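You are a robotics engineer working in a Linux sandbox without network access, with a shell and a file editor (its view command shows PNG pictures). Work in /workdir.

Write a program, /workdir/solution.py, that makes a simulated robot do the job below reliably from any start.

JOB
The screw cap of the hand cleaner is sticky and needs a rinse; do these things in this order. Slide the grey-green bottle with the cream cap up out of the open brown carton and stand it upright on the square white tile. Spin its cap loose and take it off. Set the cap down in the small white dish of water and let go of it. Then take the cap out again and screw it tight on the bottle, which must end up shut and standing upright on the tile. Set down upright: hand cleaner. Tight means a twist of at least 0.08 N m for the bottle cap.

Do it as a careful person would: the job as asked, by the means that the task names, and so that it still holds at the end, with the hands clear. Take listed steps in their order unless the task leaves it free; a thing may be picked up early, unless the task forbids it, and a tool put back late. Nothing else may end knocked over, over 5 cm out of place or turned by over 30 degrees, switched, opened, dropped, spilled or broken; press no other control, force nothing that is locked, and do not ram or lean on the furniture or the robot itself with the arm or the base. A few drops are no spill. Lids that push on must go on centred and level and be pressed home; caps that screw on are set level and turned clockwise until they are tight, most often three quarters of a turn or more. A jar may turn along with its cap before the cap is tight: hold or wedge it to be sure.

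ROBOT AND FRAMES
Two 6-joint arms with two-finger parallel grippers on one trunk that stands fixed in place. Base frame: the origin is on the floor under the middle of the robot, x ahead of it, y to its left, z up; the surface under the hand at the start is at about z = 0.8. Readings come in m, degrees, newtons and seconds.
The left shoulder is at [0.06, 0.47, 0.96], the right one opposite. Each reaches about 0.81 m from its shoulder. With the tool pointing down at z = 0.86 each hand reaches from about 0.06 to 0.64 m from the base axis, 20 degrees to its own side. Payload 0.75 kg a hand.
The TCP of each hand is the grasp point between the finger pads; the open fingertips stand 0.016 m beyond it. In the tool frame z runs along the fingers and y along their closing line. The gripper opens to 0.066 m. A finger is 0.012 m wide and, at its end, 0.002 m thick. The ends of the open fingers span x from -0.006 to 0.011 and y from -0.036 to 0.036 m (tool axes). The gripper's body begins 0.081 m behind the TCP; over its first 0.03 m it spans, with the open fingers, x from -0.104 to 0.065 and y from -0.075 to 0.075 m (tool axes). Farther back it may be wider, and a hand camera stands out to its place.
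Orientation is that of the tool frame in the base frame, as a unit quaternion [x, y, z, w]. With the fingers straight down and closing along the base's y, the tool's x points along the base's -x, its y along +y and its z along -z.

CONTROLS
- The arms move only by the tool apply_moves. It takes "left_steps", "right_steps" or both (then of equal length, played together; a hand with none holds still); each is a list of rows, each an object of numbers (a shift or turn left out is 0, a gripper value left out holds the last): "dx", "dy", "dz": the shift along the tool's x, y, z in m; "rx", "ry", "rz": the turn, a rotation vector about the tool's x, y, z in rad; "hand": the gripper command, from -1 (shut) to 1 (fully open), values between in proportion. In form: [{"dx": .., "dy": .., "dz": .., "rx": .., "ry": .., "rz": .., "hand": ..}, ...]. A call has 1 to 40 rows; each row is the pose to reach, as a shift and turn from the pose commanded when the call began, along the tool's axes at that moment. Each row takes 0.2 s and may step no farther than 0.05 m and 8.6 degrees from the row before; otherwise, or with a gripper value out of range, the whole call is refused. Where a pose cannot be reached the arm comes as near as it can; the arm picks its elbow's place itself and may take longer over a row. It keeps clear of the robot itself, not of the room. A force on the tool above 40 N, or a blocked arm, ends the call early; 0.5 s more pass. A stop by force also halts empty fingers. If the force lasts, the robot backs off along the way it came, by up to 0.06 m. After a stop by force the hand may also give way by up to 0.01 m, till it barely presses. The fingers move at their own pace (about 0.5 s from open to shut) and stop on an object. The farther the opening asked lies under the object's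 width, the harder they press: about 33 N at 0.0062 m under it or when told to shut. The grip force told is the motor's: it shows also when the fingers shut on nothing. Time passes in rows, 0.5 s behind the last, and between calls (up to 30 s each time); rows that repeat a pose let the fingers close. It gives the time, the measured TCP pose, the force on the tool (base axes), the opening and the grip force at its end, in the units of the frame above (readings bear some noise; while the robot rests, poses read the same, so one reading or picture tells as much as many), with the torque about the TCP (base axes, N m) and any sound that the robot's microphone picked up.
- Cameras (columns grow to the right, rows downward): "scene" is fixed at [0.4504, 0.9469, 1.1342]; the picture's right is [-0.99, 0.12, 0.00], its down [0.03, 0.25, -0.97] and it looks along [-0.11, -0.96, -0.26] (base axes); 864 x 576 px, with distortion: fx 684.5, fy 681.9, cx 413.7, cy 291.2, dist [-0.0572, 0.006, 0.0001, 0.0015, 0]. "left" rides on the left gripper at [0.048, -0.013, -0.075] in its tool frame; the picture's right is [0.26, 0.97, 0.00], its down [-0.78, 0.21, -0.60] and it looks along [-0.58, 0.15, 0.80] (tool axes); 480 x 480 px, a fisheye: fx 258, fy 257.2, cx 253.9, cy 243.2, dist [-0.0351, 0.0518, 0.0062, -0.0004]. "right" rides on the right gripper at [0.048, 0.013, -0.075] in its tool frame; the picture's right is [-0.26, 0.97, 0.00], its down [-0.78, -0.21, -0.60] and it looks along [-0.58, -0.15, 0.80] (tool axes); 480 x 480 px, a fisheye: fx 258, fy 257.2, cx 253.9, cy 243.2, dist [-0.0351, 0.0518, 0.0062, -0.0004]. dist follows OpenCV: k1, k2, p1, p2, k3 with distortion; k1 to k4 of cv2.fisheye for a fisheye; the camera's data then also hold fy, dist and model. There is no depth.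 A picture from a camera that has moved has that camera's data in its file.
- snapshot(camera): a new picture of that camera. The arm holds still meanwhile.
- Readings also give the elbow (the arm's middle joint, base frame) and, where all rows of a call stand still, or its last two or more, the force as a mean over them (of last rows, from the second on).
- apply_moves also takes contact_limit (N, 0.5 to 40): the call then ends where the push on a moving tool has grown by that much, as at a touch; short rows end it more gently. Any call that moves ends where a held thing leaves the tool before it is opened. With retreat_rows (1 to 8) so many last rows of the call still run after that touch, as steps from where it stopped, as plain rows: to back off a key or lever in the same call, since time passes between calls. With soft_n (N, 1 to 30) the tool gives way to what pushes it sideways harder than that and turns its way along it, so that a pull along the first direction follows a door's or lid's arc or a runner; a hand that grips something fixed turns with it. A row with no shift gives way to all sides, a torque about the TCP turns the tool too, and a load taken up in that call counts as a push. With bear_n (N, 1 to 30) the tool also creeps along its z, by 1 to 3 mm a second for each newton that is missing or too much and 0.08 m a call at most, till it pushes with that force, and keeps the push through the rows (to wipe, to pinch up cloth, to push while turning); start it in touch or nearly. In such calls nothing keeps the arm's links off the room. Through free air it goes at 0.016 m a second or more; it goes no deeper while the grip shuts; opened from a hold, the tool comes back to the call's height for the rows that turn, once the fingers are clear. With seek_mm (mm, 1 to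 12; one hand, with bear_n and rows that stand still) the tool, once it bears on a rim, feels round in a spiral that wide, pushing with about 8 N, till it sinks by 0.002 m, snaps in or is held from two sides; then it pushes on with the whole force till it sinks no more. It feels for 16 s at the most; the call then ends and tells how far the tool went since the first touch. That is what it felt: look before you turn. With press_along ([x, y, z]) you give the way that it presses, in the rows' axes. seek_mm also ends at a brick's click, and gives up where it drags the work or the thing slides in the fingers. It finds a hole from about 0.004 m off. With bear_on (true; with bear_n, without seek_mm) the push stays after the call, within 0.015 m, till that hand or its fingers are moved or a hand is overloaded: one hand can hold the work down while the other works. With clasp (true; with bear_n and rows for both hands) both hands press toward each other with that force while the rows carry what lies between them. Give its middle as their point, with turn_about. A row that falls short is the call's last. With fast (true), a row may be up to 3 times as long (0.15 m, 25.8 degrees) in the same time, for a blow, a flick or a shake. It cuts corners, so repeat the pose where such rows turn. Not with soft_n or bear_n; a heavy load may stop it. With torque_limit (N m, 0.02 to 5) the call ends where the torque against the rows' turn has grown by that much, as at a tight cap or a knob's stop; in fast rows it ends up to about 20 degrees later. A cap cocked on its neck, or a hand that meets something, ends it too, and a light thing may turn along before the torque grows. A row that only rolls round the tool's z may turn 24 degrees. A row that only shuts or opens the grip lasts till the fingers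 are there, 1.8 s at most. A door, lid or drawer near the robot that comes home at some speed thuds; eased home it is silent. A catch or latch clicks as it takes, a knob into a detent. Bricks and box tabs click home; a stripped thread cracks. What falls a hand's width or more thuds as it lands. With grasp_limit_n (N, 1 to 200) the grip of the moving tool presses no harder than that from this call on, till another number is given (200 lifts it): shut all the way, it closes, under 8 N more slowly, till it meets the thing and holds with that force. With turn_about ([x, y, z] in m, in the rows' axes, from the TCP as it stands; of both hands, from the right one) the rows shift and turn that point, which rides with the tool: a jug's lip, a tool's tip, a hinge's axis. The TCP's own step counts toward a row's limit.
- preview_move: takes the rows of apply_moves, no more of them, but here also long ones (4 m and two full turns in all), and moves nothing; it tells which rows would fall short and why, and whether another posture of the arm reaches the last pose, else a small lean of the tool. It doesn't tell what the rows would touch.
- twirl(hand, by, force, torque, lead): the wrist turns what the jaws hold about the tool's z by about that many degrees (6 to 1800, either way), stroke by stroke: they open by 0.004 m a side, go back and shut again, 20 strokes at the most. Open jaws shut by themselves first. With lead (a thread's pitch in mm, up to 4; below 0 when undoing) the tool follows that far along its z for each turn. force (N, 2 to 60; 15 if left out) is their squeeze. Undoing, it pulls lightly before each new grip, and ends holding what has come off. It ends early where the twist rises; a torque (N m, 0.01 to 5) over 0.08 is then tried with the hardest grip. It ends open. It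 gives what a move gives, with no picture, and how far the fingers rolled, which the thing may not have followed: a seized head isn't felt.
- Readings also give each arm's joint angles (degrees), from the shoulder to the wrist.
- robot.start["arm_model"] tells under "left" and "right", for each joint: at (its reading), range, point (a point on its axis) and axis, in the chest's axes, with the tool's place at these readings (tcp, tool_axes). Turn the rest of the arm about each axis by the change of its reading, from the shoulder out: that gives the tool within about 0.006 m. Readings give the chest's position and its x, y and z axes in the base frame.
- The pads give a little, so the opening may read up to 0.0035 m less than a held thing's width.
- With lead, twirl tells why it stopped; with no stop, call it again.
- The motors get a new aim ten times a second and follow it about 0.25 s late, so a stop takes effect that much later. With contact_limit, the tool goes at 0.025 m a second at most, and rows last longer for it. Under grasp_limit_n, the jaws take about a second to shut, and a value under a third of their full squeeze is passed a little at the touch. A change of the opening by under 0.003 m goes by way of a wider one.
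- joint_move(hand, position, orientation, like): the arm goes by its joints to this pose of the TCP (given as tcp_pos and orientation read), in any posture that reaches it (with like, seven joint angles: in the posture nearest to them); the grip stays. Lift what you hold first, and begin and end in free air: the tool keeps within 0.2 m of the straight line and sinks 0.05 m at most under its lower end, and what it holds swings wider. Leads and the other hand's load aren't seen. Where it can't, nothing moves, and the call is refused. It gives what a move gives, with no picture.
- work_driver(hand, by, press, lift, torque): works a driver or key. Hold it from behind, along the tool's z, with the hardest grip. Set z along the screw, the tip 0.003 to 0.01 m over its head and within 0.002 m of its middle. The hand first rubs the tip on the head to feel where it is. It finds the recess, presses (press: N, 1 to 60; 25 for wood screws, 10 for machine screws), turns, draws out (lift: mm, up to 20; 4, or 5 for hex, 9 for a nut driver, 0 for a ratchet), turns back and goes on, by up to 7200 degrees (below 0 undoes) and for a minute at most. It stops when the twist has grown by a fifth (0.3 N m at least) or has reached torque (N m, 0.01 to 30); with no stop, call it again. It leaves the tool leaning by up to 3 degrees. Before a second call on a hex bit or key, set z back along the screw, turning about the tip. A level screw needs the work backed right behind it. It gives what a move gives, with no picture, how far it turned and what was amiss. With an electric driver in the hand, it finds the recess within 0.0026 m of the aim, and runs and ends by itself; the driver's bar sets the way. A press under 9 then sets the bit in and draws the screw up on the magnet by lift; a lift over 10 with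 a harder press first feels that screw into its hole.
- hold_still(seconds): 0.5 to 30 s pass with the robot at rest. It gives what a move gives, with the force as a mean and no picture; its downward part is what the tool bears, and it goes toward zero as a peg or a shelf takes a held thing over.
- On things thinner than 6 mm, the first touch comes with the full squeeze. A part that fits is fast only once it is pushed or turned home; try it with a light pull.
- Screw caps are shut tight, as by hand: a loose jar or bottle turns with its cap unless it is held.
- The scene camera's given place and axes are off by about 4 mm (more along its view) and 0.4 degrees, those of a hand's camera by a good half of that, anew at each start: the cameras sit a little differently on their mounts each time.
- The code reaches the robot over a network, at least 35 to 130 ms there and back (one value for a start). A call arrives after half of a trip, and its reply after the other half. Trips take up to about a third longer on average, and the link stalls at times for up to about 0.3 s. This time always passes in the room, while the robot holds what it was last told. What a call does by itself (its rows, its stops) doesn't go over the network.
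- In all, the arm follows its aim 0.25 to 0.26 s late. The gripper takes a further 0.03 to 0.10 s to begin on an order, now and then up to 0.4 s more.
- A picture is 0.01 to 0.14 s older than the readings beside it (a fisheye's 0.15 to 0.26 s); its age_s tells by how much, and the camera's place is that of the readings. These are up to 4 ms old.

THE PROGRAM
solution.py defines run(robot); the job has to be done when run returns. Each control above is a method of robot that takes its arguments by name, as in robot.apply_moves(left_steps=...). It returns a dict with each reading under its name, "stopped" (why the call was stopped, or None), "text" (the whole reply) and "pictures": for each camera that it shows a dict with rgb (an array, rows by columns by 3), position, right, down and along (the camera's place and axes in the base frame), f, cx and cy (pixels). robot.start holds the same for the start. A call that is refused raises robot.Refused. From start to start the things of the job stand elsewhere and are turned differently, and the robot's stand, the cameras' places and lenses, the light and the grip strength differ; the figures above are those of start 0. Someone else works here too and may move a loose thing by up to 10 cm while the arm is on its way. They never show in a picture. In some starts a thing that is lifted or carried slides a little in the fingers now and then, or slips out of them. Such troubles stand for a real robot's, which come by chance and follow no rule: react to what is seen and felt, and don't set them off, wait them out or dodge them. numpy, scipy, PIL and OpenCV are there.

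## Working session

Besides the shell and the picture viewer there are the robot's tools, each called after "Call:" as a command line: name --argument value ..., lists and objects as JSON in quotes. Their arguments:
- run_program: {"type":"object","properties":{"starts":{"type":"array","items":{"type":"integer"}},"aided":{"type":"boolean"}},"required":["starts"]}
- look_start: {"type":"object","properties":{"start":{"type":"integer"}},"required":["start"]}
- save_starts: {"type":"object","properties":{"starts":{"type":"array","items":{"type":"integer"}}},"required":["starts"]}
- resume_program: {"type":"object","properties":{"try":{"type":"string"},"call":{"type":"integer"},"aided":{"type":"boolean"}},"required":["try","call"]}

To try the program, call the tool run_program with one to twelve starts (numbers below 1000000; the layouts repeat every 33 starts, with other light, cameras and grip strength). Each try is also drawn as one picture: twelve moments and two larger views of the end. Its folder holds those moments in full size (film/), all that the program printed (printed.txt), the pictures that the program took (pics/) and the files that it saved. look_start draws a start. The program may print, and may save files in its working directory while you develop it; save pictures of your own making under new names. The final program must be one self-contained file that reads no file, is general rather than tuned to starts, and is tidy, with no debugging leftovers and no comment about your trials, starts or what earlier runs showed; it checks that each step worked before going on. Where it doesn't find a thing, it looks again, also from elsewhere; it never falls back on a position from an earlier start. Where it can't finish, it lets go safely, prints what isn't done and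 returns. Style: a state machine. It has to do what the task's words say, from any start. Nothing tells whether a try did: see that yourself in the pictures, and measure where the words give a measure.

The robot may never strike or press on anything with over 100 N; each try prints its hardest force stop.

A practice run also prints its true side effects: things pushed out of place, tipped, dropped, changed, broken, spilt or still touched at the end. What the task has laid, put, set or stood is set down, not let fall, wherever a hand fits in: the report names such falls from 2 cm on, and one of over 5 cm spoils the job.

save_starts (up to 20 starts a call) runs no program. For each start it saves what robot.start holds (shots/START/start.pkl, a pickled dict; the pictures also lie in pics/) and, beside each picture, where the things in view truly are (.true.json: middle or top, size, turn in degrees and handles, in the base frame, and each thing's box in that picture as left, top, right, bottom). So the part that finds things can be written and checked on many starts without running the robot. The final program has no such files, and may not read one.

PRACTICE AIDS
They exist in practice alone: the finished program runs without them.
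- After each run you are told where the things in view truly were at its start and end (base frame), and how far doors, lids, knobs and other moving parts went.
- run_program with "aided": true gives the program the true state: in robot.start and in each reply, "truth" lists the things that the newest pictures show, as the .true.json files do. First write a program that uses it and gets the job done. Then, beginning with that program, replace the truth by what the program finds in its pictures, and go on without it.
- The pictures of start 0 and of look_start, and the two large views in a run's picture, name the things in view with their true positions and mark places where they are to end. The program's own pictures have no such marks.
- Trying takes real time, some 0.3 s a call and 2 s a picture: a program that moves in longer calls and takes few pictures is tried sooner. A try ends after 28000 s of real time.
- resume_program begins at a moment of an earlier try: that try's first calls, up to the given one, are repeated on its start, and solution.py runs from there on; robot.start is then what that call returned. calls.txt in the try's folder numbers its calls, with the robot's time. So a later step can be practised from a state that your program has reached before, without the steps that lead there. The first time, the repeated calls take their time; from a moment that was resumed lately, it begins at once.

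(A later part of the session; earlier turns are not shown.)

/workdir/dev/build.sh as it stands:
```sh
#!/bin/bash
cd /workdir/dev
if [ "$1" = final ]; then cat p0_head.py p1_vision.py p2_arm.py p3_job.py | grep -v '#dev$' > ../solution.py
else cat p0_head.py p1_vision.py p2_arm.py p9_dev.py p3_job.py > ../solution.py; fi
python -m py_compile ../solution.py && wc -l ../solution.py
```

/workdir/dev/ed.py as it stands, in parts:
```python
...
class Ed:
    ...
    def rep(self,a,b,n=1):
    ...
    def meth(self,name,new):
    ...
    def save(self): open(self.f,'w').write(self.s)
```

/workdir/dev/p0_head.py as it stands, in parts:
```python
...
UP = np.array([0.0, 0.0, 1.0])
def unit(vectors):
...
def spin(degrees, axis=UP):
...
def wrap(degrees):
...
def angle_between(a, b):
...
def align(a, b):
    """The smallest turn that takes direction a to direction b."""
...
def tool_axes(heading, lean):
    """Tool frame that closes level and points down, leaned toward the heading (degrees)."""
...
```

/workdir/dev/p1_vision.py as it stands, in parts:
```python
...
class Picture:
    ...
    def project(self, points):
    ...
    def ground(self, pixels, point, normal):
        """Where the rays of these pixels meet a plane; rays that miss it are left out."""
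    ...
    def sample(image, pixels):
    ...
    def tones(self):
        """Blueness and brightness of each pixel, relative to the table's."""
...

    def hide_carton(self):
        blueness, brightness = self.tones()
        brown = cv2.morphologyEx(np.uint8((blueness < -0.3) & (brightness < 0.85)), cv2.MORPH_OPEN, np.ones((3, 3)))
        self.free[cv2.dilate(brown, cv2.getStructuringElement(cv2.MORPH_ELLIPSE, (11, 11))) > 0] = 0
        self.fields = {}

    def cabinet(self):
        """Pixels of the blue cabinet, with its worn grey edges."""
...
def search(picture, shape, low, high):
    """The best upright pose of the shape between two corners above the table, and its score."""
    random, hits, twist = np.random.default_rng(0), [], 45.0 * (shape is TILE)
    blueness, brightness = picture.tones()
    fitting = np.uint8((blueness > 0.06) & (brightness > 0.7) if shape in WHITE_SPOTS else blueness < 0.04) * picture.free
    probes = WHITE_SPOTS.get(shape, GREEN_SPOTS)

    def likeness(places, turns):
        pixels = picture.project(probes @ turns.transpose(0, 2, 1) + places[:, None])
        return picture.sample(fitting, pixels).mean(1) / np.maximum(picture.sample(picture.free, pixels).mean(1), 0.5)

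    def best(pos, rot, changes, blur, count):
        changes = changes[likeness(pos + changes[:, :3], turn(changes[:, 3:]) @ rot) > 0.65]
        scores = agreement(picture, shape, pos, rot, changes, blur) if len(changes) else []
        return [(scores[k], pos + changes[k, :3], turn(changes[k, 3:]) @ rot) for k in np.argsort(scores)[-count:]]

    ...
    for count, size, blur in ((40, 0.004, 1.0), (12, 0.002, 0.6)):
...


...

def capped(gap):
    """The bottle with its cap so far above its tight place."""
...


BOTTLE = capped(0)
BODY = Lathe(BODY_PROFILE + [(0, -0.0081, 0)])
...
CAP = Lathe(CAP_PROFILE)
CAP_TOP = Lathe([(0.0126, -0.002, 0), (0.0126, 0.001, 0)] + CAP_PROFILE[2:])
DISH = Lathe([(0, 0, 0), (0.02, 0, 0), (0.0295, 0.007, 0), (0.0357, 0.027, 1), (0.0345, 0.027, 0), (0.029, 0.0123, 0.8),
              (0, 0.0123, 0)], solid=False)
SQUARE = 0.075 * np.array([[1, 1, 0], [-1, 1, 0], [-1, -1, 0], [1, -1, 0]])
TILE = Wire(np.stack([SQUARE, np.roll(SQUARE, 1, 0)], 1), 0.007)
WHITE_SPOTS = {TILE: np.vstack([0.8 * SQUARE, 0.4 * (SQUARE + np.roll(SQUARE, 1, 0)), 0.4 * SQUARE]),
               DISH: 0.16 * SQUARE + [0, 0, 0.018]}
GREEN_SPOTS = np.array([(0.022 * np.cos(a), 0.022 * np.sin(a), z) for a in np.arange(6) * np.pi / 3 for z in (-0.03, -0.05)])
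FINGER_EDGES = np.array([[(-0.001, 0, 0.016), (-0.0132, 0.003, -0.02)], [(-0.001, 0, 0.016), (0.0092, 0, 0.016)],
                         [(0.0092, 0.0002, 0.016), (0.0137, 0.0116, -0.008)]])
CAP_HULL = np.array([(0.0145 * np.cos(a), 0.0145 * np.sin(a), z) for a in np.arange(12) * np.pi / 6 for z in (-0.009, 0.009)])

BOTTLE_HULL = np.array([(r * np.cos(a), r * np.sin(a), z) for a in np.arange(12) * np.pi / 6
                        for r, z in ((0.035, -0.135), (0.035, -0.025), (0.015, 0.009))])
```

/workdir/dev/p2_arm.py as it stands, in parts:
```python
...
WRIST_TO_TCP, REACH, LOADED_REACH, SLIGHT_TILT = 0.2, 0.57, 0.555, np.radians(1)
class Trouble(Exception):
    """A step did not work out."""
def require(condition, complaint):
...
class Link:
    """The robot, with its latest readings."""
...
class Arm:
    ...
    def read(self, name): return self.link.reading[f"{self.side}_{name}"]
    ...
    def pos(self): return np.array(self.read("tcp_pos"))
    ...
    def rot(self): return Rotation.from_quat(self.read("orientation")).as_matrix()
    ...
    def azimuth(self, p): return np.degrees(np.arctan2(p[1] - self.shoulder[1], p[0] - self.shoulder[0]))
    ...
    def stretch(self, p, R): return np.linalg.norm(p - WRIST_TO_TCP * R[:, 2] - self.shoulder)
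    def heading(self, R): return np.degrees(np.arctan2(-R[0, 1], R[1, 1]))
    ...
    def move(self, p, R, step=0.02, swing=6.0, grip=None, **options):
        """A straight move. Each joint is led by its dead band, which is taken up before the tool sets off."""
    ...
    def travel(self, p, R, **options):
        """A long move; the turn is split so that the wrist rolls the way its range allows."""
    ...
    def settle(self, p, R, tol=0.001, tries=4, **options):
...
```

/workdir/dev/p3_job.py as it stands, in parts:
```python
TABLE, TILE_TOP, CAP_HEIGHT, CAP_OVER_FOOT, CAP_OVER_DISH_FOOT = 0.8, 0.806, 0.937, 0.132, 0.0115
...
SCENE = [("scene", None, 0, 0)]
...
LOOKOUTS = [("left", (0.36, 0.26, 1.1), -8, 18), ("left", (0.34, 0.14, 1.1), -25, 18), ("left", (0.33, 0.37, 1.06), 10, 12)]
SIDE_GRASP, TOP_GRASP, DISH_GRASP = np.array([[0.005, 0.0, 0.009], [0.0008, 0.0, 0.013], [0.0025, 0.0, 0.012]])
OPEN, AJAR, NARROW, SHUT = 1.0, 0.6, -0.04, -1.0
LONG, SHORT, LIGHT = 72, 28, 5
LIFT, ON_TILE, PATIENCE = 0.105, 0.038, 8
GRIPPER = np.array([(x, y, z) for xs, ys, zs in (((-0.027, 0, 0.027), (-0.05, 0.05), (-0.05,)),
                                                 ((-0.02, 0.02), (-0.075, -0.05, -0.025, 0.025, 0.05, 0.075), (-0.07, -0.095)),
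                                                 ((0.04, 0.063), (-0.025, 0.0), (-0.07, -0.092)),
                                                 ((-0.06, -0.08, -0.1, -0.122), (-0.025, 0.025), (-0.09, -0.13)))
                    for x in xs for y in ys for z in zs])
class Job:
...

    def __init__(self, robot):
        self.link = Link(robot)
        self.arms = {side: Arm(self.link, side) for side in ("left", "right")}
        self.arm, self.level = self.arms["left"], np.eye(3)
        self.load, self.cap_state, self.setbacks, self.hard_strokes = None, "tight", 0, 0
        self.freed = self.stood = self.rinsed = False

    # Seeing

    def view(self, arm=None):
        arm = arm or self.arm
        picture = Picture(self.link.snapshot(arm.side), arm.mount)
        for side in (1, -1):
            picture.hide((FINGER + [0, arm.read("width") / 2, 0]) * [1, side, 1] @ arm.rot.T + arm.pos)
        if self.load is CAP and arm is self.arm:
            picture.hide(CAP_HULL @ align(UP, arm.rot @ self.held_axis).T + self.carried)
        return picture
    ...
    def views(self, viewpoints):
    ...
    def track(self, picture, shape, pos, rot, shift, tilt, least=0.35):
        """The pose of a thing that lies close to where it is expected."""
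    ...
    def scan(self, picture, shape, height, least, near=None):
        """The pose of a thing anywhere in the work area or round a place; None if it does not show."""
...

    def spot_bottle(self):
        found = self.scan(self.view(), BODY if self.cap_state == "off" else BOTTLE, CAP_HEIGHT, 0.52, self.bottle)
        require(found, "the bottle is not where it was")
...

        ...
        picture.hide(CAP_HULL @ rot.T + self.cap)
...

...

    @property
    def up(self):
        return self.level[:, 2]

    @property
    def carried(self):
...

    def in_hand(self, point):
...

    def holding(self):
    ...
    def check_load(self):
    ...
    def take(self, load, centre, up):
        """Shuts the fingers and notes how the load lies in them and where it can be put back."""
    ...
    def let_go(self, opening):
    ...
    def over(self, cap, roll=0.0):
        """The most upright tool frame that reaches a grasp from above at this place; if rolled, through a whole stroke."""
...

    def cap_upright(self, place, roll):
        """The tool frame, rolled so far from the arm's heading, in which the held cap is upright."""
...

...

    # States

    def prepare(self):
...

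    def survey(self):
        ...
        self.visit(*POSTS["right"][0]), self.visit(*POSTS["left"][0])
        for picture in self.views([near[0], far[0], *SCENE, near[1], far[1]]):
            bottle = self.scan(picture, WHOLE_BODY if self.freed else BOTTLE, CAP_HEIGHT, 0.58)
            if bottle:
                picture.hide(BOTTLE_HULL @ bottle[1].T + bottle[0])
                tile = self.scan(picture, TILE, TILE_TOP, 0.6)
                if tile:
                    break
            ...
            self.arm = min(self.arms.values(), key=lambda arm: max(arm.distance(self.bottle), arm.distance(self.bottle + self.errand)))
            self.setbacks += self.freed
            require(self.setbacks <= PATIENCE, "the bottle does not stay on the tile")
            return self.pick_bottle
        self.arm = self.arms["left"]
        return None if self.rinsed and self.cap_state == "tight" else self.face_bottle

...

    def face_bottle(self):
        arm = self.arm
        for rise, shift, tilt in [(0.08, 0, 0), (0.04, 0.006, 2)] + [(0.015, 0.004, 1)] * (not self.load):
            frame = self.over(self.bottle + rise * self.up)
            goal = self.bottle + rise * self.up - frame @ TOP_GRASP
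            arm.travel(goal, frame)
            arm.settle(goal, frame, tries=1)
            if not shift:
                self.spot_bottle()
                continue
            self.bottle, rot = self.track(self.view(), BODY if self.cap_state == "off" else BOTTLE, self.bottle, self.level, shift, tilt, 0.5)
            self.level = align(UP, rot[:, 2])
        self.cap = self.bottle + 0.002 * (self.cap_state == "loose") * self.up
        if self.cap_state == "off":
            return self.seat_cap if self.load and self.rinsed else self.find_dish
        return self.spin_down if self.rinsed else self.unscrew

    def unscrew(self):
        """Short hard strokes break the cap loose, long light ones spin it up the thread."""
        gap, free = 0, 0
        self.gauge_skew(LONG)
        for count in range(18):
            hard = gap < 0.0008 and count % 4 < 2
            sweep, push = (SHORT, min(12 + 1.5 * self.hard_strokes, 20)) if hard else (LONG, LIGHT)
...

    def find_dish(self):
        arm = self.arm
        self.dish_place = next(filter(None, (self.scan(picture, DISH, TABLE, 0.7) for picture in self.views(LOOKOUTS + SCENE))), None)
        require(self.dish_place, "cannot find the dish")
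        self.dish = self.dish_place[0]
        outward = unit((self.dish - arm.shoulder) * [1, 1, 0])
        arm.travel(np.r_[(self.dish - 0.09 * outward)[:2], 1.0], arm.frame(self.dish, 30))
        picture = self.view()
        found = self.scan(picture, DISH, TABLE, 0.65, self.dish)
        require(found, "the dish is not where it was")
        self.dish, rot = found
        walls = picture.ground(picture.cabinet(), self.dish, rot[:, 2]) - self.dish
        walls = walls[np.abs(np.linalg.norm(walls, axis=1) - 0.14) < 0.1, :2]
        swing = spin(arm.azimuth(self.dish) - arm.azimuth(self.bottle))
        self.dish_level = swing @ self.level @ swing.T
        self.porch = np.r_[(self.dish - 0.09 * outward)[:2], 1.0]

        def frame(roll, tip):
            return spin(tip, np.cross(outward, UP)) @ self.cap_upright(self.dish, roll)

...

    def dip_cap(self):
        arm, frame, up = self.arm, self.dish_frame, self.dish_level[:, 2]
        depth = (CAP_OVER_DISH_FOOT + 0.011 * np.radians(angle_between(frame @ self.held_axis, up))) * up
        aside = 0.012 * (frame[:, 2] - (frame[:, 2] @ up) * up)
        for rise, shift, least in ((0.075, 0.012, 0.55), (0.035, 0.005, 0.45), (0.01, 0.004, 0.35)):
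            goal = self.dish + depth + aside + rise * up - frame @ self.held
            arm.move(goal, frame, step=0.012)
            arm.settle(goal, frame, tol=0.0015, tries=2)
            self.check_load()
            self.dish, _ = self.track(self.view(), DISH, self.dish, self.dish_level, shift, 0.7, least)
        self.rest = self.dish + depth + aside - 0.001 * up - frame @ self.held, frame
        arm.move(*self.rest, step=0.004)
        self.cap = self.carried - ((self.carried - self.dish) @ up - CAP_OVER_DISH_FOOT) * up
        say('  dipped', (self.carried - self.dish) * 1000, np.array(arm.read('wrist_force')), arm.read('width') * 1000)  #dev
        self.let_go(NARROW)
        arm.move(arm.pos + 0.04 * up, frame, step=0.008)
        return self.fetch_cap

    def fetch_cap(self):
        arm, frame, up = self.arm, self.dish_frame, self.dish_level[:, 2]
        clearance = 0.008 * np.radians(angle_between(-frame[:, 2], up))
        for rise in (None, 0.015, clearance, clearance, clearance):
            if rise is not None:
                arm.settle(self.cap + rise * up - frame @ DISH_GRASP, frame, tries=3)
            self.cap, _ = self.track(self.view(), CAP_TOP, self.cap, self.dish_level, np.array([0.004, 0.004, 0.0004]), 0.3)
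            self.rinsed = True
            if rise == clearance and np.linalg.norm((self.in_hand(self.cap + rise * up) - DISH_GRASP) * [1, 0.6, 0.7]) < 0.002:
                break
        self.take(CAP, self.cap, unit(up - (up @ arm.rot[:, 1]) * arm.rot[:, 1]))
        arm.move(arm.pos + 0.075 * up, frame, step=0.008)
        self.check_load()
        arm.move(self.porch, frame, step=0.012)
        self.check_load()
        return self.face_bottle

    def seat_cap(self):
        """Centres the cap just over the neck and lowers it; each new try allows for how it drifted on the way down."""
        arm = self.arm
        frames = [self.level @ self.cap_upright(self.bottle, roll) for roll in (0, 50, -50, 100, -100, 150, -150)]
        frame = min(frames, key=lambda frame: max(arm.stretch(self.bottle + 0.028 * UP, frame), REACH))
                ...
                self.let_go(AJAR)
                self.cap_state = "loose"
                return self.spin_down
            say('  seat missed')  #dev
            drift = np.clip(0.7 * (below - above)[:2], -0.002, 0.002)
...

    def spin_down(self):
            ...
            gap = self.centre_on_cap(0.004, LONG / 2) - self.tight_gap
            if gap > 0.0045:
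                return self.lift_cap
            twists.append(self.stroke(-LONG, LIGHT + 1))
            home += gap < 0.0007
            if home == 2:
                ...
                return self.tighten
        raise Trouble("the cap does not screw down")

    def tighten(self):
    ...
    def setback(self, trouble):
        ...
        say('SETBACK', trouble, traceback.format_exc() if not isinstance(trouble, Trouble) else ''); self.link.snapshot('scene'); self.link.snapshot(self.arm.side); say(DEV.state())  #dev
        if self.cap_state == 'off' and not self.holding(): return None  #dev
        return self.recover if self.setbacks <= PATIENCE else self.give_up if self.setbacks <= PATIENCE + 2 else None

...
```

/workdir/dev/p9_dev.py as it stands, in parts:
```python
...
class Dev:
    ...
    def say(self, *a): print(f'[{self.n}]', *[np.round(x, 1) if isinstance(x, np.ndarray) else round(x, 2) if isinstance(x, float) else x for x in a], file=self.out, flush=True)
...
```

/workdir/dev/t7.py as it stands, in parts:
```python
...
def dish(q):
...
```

View /workdir/v/a.jpg

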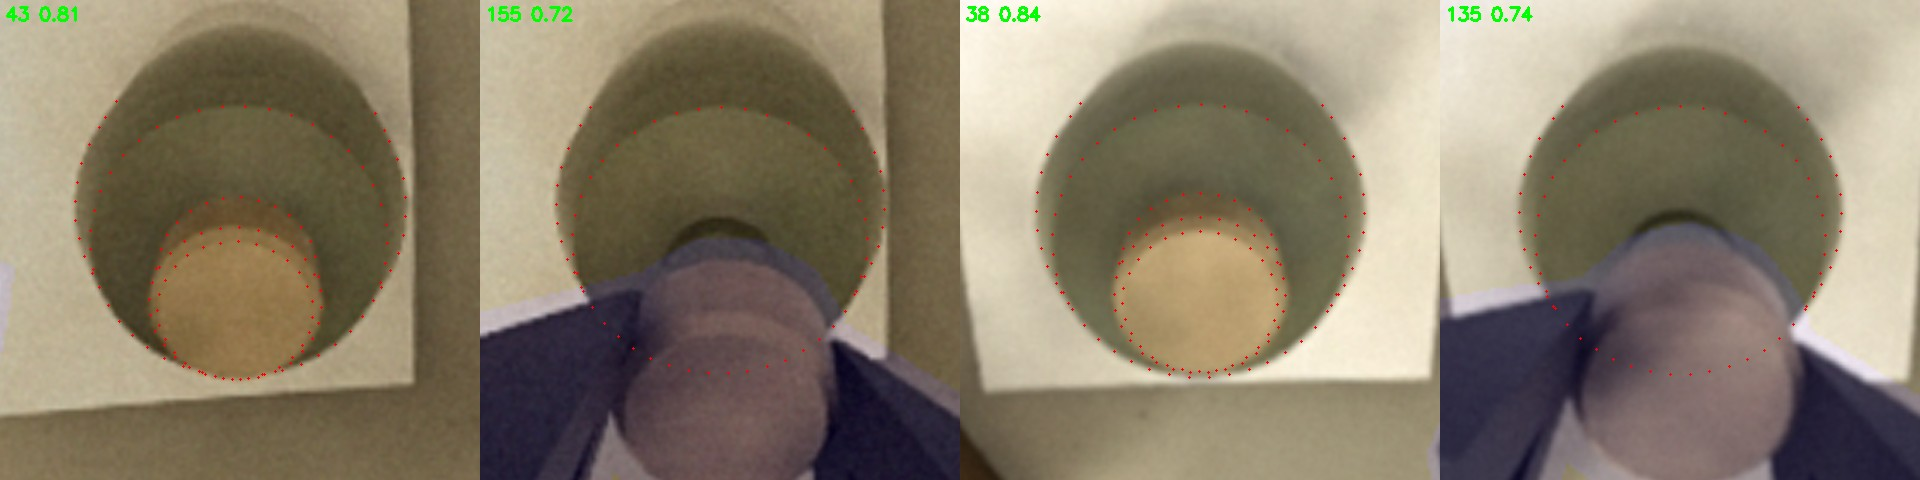

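```bash
cd /workdir/dev; cat ed.py; python - <<'EOF'
from ed import Ed
e=Ed('p1_vision.py')
e.rep('''    blueness, brightness = picture.tones()
    fitting = np.uint8((blueness > 0.06) & (brightness > 0.7) if shape in WHITE_SPOTS else blueness < 0.04) * picture.free
    probes = WHITE_SPOTS.get(shape, GREEN_SPOTS)
''','''    probes, has_tone = TONES.get(shape, BOTTLE_TONE)
    fitting = np.uint8(has_tone(*picture.tones())) * picture.free
''')
e.rep('''WHITE_SPOTS = {TILE: np.vstack([0.8 * SQUARE, 0.4 * (SQUARE + np.roll(SQUARE, 1, 0)), 0.4 * SQUARE]),
               DISH: 0.16 * SQUARE + [0, 0, 0.018]}
GREEN_SPOTS = np.array([(0.022 * np.cos(a), 0.022 * np.sin(a), z) for a in np.arange(6) * np.pi / 3 for z in (-0.03, -0.05)])
''','')
e.rep('''CAP_HULL = np.array([(0.0145 * np.cos(a), 0.0145 * np.sin(a), z) for a in np.arange(12) * np.pi / 6 for z in (-0.009, 0.009)])

BOTTLE_HULL = np.array([(r * np.cos(a), r * np.sin(a), z) for a in np.arange(12) * np.pi / 6
                        for r, z in ((0.035, -0.135), (0.035, -0.025), (0.015, 0.009))])
''','''CAP_HULL = rings((0.0145, -0.009), (0.0145, 0.009))
BOTTLE_HULL = rings((0.035, -0.135), (0.035, -0.025), (0.015, 0.009))
CAP_SPOTS, SHOULDER_SPOTS = rings((0.006, 0.0075)), rings((0.021, -0.015))
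BOTTLE_TONE = rings((0.022, -0.03), (0.022, -0.05))[::3], lambda blueness, brightness: blueness < 0.04
TONES = {TILE: (np.vstack([0.8 * SQUARE, 0.4 * (SQUARE + np.roll(SQUARE, 1, 0)), 0.4 * SQUARE]), is_white),
         DISH: (0.16 * SQUARE + [0, 0, 0.018], is_white),
         CAP_TOP: (CAP_SPOTS[::2], is_cream)}
''')
e.rep('''def capped(gap):''','''def rings(*circles):
    """Points on level circles, each given as (radius, height)."""
    return np.array([(r * np.cos(a), r * np.sin(a), z) for a in np.arange(12) * np.pi / 6 for r, z in circles])


def is_white(blueness, brightness):
    return (blueness > 0.06) & (brightness > 0.7)


def is_cream(blueness, brightness):
    return (blueness < -0.06) & (brightness > 0.8)


def capped(gap):''')
e.rep('''    def hide_carton(self):''','''    def warmth(self, points):
        """How much redder than green the picture is at most of these points."""
        red, green, _ = self.sample(self.rgb, self.project(points))[0].T + 10
        return np.median(np.log(red / green))

    def hide_carton(self):''')
e.save()

e=Ed('p3_job.py')
e.meth('__init__','''    def __init__(self, robot):
        self.link = Link(robot)
        self.arms = {side: Arm(self.link, side) for side in ("left", "right")}
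        self.arm = self.arms["left"]
        # Progress; the cap is "tight", "loose" or "off".
        self.cap_state, self.freed, self.stood, self.rinsed = "tight", False, False, False
        self.setbacks = self.hard_strokes = 0
        # Things as last seen. The bottle's place is that of its tight cap; a level turns UP into the seen vertical.
        self.bottle = self.cap = self.dish = self.tile = self.tile_rot = self.errand = None
        self.level = self.low_level = np.eye(3)
        # The load: its shape, its place and axis in the tool's frame, and the tool pose at which it has support.
        self.load = self.held = self.held_axis = self.rest = None
        # For work at the table's height: the tool frame, the place to wait at, the cabinet's points.
        self.low_frame = self.porch = self.walls = None
        self.skew, self.tight_gap, self.idle_twist = np.zeros(6), 0.0, 0.0
''')
e.rep('''BODY if self.cap_state == "off" else BOTTLE, CAP_HEIGHT, 0.52, self.bottle)''','''self.bottle_shape, CAP_HEIGHT, 0.52, self.bottle)''')
e.rep('''    def spot_bottle(self):''','''    @property
    def bottle_shape(self):
        return BOTTLE if self.cap_state == "tight" else BODY

    def spot_bottle(self):''')
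e.rep('''    # Hand
''','''    def spot_low(self, shape, height, name):
        """Looks for a thing on the table, looks again from a porch near it and notes what stands round it."""
        arm = self.arm
        found = next(filter(None, (self.scan(picture, shape, height, 0.65) for picture in self.views(LOOKOUTS + SCENE))), None)
        require(found, f"cannot find the {name}")
        arm.travel(self.porch_of(found[0]), arm.frame(found[0], 30))
        picture = self.view()
        found = self.scan(picture, shape, height, 0.65, found[0])
        require(found, f"the {name} is not where it was")
        place, swing = found[0], spin(arm.azimuth(found[0]) - arm.azimuth(self.bottle))
        self.porch, self.low_level = self.porch_of(place), swing @ self.level @ swing.T
        walls = picture.ground(picture.cabinet(), place, found[1][:, 2] if shape is DISH else self.low_level[:, 2]) - place
        self.walls = walls[np.abs(np.linalg.norm(walls, axis=1) - 0.14) < 0.1, :2]
        return place

    # Hand
''')
e.rep('''    def cap_upright(self, place, roll):''','''    def porch_of(self, place):
        return np.r_[place[:2] + 0.09 * unit((self.arm.shoulder - place)[:2]), 1.0]

    def room(self, place, frame):
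        """The hand's clearance at a low place from the bottle, the cabinet and the end of its reach; 3 cm is plenty."""
        body = (GRIPPER - self.held) @ frame.T
        to_bottle = np.linalg.norm(body[:, :2] + (place - self.bottle)[:2], axis=1).min() - 0.035
        to_walls = np.linalg.norm(body[:, None, :2] - self.walls, axis=2).min(initial=1)
        to_reach = 0.03 + 2 * (REACH - self.arm.stretch(place + 0.085 * UP, frame))
        return min(0.03, to_bottle, to_walls, to_reach)

    def cap_upright(self, place, roll):''')
e.meth('find_dish','''    def find_dish(self):
        """Picks the roll of the wrist, and a slight tip of the cap if need be, that leave the hand room at the dish."""
        self.dish = self.spot_low(DISH, TABLE, "dish")
        across = unit(np.cross(self.dish - self.arm.shoulder, UP))

        def frame(roll, tip):
            return spin(tip, across) @ self.cap_upright(self.dish, roll)

        def merit(roll, tip):
            slant = angle_between(-frame(roll, tip)[:, 2], UP)
            return self.room(self.dish, frame(roll, tip)) - 2e-5 * abs(roll) - 3e-4 * tip - 1e-3 * max(slant - 12, 0)

        choice = max(((roll, tip) for roll in range(-160, 161, 5) for tip in (0, 4, 8, 12)), key=lambda option: merit(*option))
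        self.low_frame = self.low_level @ frame(*choice)
        say('  room', choice, merit(*choice) * 1000, len(self.walls), 'slant', angle_between(-self.low_frame[:, 2], UP))  #dev
        self.arm.travel(self.porch, self.low_frame)
        return self.dip_cap
''')
e.meth('dip_cap','''    def dip_cap(self):
        arm, frame, up = self.arm, self.low_frame, self.low_level[:, 2]
        depth = (CAP_OVER_DISH_FOOT + 0.011 * np.radians(angle_between(frame @ self.held_axis, up))) * up
        aside = 0.012 * (frame[:, 2] - (frame[:, 2] @ up) * up)
        for rise, shift, least in ((0.075, 0.012, 0.55), (0.035, 0.005, 0.45), (0.01, 0.004, 0.35)):
            goal = self.dish + depth + aside + rise * up - frame @ self.held
            arm.move(goal, frame, step=0.012)
            arm.settle(goal, frame, tol=0.0015, tries=2)
            self.check_load()
            self.dish, _ = self.track(self.view(), DISH, self.dish, self.low_level, shift, 0.7, least)
        self.rest = self.dish + depth + aside - 0.001 * up - frame @ self.held, frame
        arm.move(*self.rest, step=0.004)
        self.check_load()
        self.cap = self.carried - ((self.carried - self.dish) @ up - CAP_OVER_DISH_FOOT) * up
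        say('  dipped', (self.carried - self.dish) * 1000, np.array(arm.read('wrist_force')), arm.read('width') * 1000)  #dev
        self.let_go(NARROW)
        arm.move(arm.pos + 0.04 * up, frame, step=0.008)
        self.cap, _ = self.track(self.view(), CAP_TOP, self.cap, self.low_level, SIDEWAYS, 0.3)
        self.rinsed = True
        return self.fetch_cap

    def find_cap(self):
        """Comes over a cap that got away, where the hand has room."""
        arm = self.arm
        self.cap, self.held = self.spot_low(CAP_TOP, TABLE + 0.01, "cap"), DISH_GRASP
        frames = [(tool_axes(arm.azimuth(self.cap) + roll, lean), 2e-5 * abs(roll) + 5e-4 * abs(lean))
                  for roll in range(-150, 151, 10) for lean in range(-30, 31, 6)]
        frame = max(frames, key=lambda option: self.room(self.cap, option[0]) - option[1])[0]
        say('  room', self.room(self.cap, frame) * 1000, 'slant', angle_between(-frame[:, 2], UP), wrap(arm.heading(frame) - arm.azimuth(self.cap)))  #dev
        require(self.room(self.cap, frame) > 0.005, "the hand has no room to pick up the cap")
        self.low_frame = frame = self.low_level @ frame
        arm.travel(np.r_[arm.pos[:2], 1.02], frame, grip=NARROW)
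        self.porch = np.r_[(self.cap - 0.19 * frame[:, 2])[:2], 1.02]
        arm.move(self.porch, frame)
        for back, shift in ((0.12, 0.012), (0.07, 0.008), (0.035, 0.004)):
            arm.settle(self.cap - frame @ (DISH_GRASP + [0, 0, back]), frame, tol=0.002, tries=2, step=0.012)
            self.cap, _ = self.track(self.view(), CAP_TOP, self.cap, self.low_level, shift, 0.3, 0.5)
        return self.fetch_cap
''')
e.meth('fetch_cap','''    def fetch_cap(self):
        arm, frame, up = self.arm, self.low_frame, self.low_level[:, 2]
        clearance = 0.008 * np.radians(angle_between(-frame[:, 2], up))
        for rise in (0.015, clearance, clearance, clearance):
            arm.settle(self.cap + rise * up - frame @ DISH_GRASP, frame, tries=3)
            self.cap, _ = self.track(self.view(), CAP_TOP, self.cap, self.low_level, SIDEWAYS, 0.3)
            if rise == clearance and np.linalg.norm((self.in_hand(self.cap + rise * up) - DISH_GRASP) * [1, 0.6, 0.7]) < 0.002:
                break
        self.take(CAP, self.cap, unit(up - (up @ arm.rot[:, 1]) * arm.rot[:, 1]))
        arm.move(arm.pos + 0.075 * up, frame, step=0.008)
        self.check_load()
        arm.move(self.porch, frame, step=0.012)
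        self.check_load()
        return self.face_bottle if self.rinsed else self.find_dish
''')
e.rep('''OPEN, AJAR, NARROW''','''SIDEWAYS = np.array([0.004, 0.004, 0.0004])
OPEN, AJAR, NARROW''')
e.meth('face_bottle','''    def face_bottle(self):
        """Comes over the bottle with the left hand and sees whether the cap is on it."""
        arm = self.arm
        for rise, shift, tilt in [(0.08, 0, 0), (0.04, 0.006, 2)] + [(0.015, 0.004, 1)] * (self.cap_state == "tight"):
            frame = self.over(self.bottle + rise * self.up)
            goal = self.bottle + rise * self.up - frame @ TOP_GRASP
            arm.travel(goal, frame)
            arm.settle(goal, frame, tries=1)
            if not shift:
                self.spot_bottle()
                continue
            picture = self.view()
            self.bottle, rot = self.track(picture, self.bottle_shape, self.bottle, self.level, shift, tilt, 0.5)
            self.level = align(UP, rot[:, 2])
        if self.load:
            return self.seat_cap if self.rinsed else self.find_dish
        top, shoulder = (picture.warmth(self.bottle + spots @ self.level.T) for spots in (CAP_SPOTS, SHOULDER_SPOTS))
        say('  warmth', top, shoulder)  #dev
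        if self.cap_state != "tight":
            self.cap_state = "loose" if top - shoulder > 0.1 else "off"
        self.cap = self.bottle + 0.002 * (self.cap_state == "loose") * self.up
        return self.find_cap if self.cap_state == "off" else self.spin_down if self.rinsed else self.unscrew
''')
e.rep('''                self.cap_state = "loose"
                return self.spin_down
''','''                self.cap_state, frame = "loose", self.over(self.bottle + 0.03 * UP)
                arm.move(arm.pos + 0.015 * self.up, arm.rot, step=0.008)
                arm.travel(self.cap + 0.02 * self.up - frame @ TOP_GRASP, frame)
                return self.spin_down
''')
e.rep('''            if gap > 0.0045:
                return self.lift_cap
''','''            if gap > 0.0045:
                self.count_setback("the cap sits askew on the neck")
                return self.lift_cap
''')
e.rep('''        raise Trouble("the cap does not screw down")
''','''        self.count_setback("the cap does not screw down")
        return self.unscrew
''')
e.rep('''            self.setbacks += self.freed
            require(self.setbacks <= PATIENCE, "the bottle does not stay on the tile")
''','''            if self.freed:
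                self.count_setback("the bottle stands too near the tile's edge")
''')
e.rep('''    # States
''','''    def count_setback(self, complaint):
        """Notes a step that has to be done over."""
        require(self.setbacks < PATIENCE, complaint)
        self.setbacks += 1
        say('AGAIN', complaint)  #dev

    # States
''')
e.rep('''        for picture in self.views([near[0], far[0], *SCENE, near[1], far[1]]):
''','''        for picture, least in zip(self.views([near[0], far[0], near[1], far[1], near[0], far[0], *SCENE]), [0.7] * 3 + [0.6] * 4):
''')
e.rep("tile = self.scan(picture, TILE, TILE_TOP, 0.6)\n","tile = self.scan(picture, TILE, TILE_TOP, least)\n")
e.rep("        if self.cap_state == 'off' and not self.holding(): return None  #dev\n","")
e.save()
EOF
grep -n 'dish_level\|dish_frame\|dish_place\|self.spot\b\|self.lift\b' p3_job.py; ./build.sh
```

```text
import re
class Ed:
    def __init__(self,f): self.f=f; self.s=open(f).read()
    def rep(self,a,b,n=1):
        assert self.s.count(a)==n,(a,self.s.count(a))
        self.s=self.s.replace(a,b)
    def meth(self,name,new):
        m=re.search(r'    def '+name+r'\(self.*?(?=\n    def |\n    # [A-Z]|\n    @property|\n    @static|\n\ndef |\n\nclass |\Z)',self.s,re.S)
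        self.s=self.s[:m.start()]+(new.strip('\n')+'\n' if new.strip() else '')+self.s[m.end()+(not new.strip()):]
    def save(self): open(self.f,'w').write(self.s)
302:        arm, self.spot = self.arm, self.bottle + self.errand
304:            frame = self.beside(self.bottle, np.r_[self.spot[:2], self.bottle[2]])
320:        self.lift = 0.03 if self.freed else LIFT
321:        inward = unit((arm.shoulder - start) * [1, 1, 0]) * np.clip(arm.stretch(start + self.lift * self.up, frame) - LOADED_REACH, 0, 0.014)
323:            arm.move(start + share * (self.lift * self.up + inward), frame, step=0.012)
328:        require((centre - self.bottle) @ self.up > self.lift - 0.015, "the bottle did not come up")
334:        spot = np.r_[(self.spot if guided else self.bottle + self.errand)[:2], self.bottle[2] + 0.002]
337:        for rise in (self.lift, 0.03, 0.03, 0.03):
1109 ../solution.py
```

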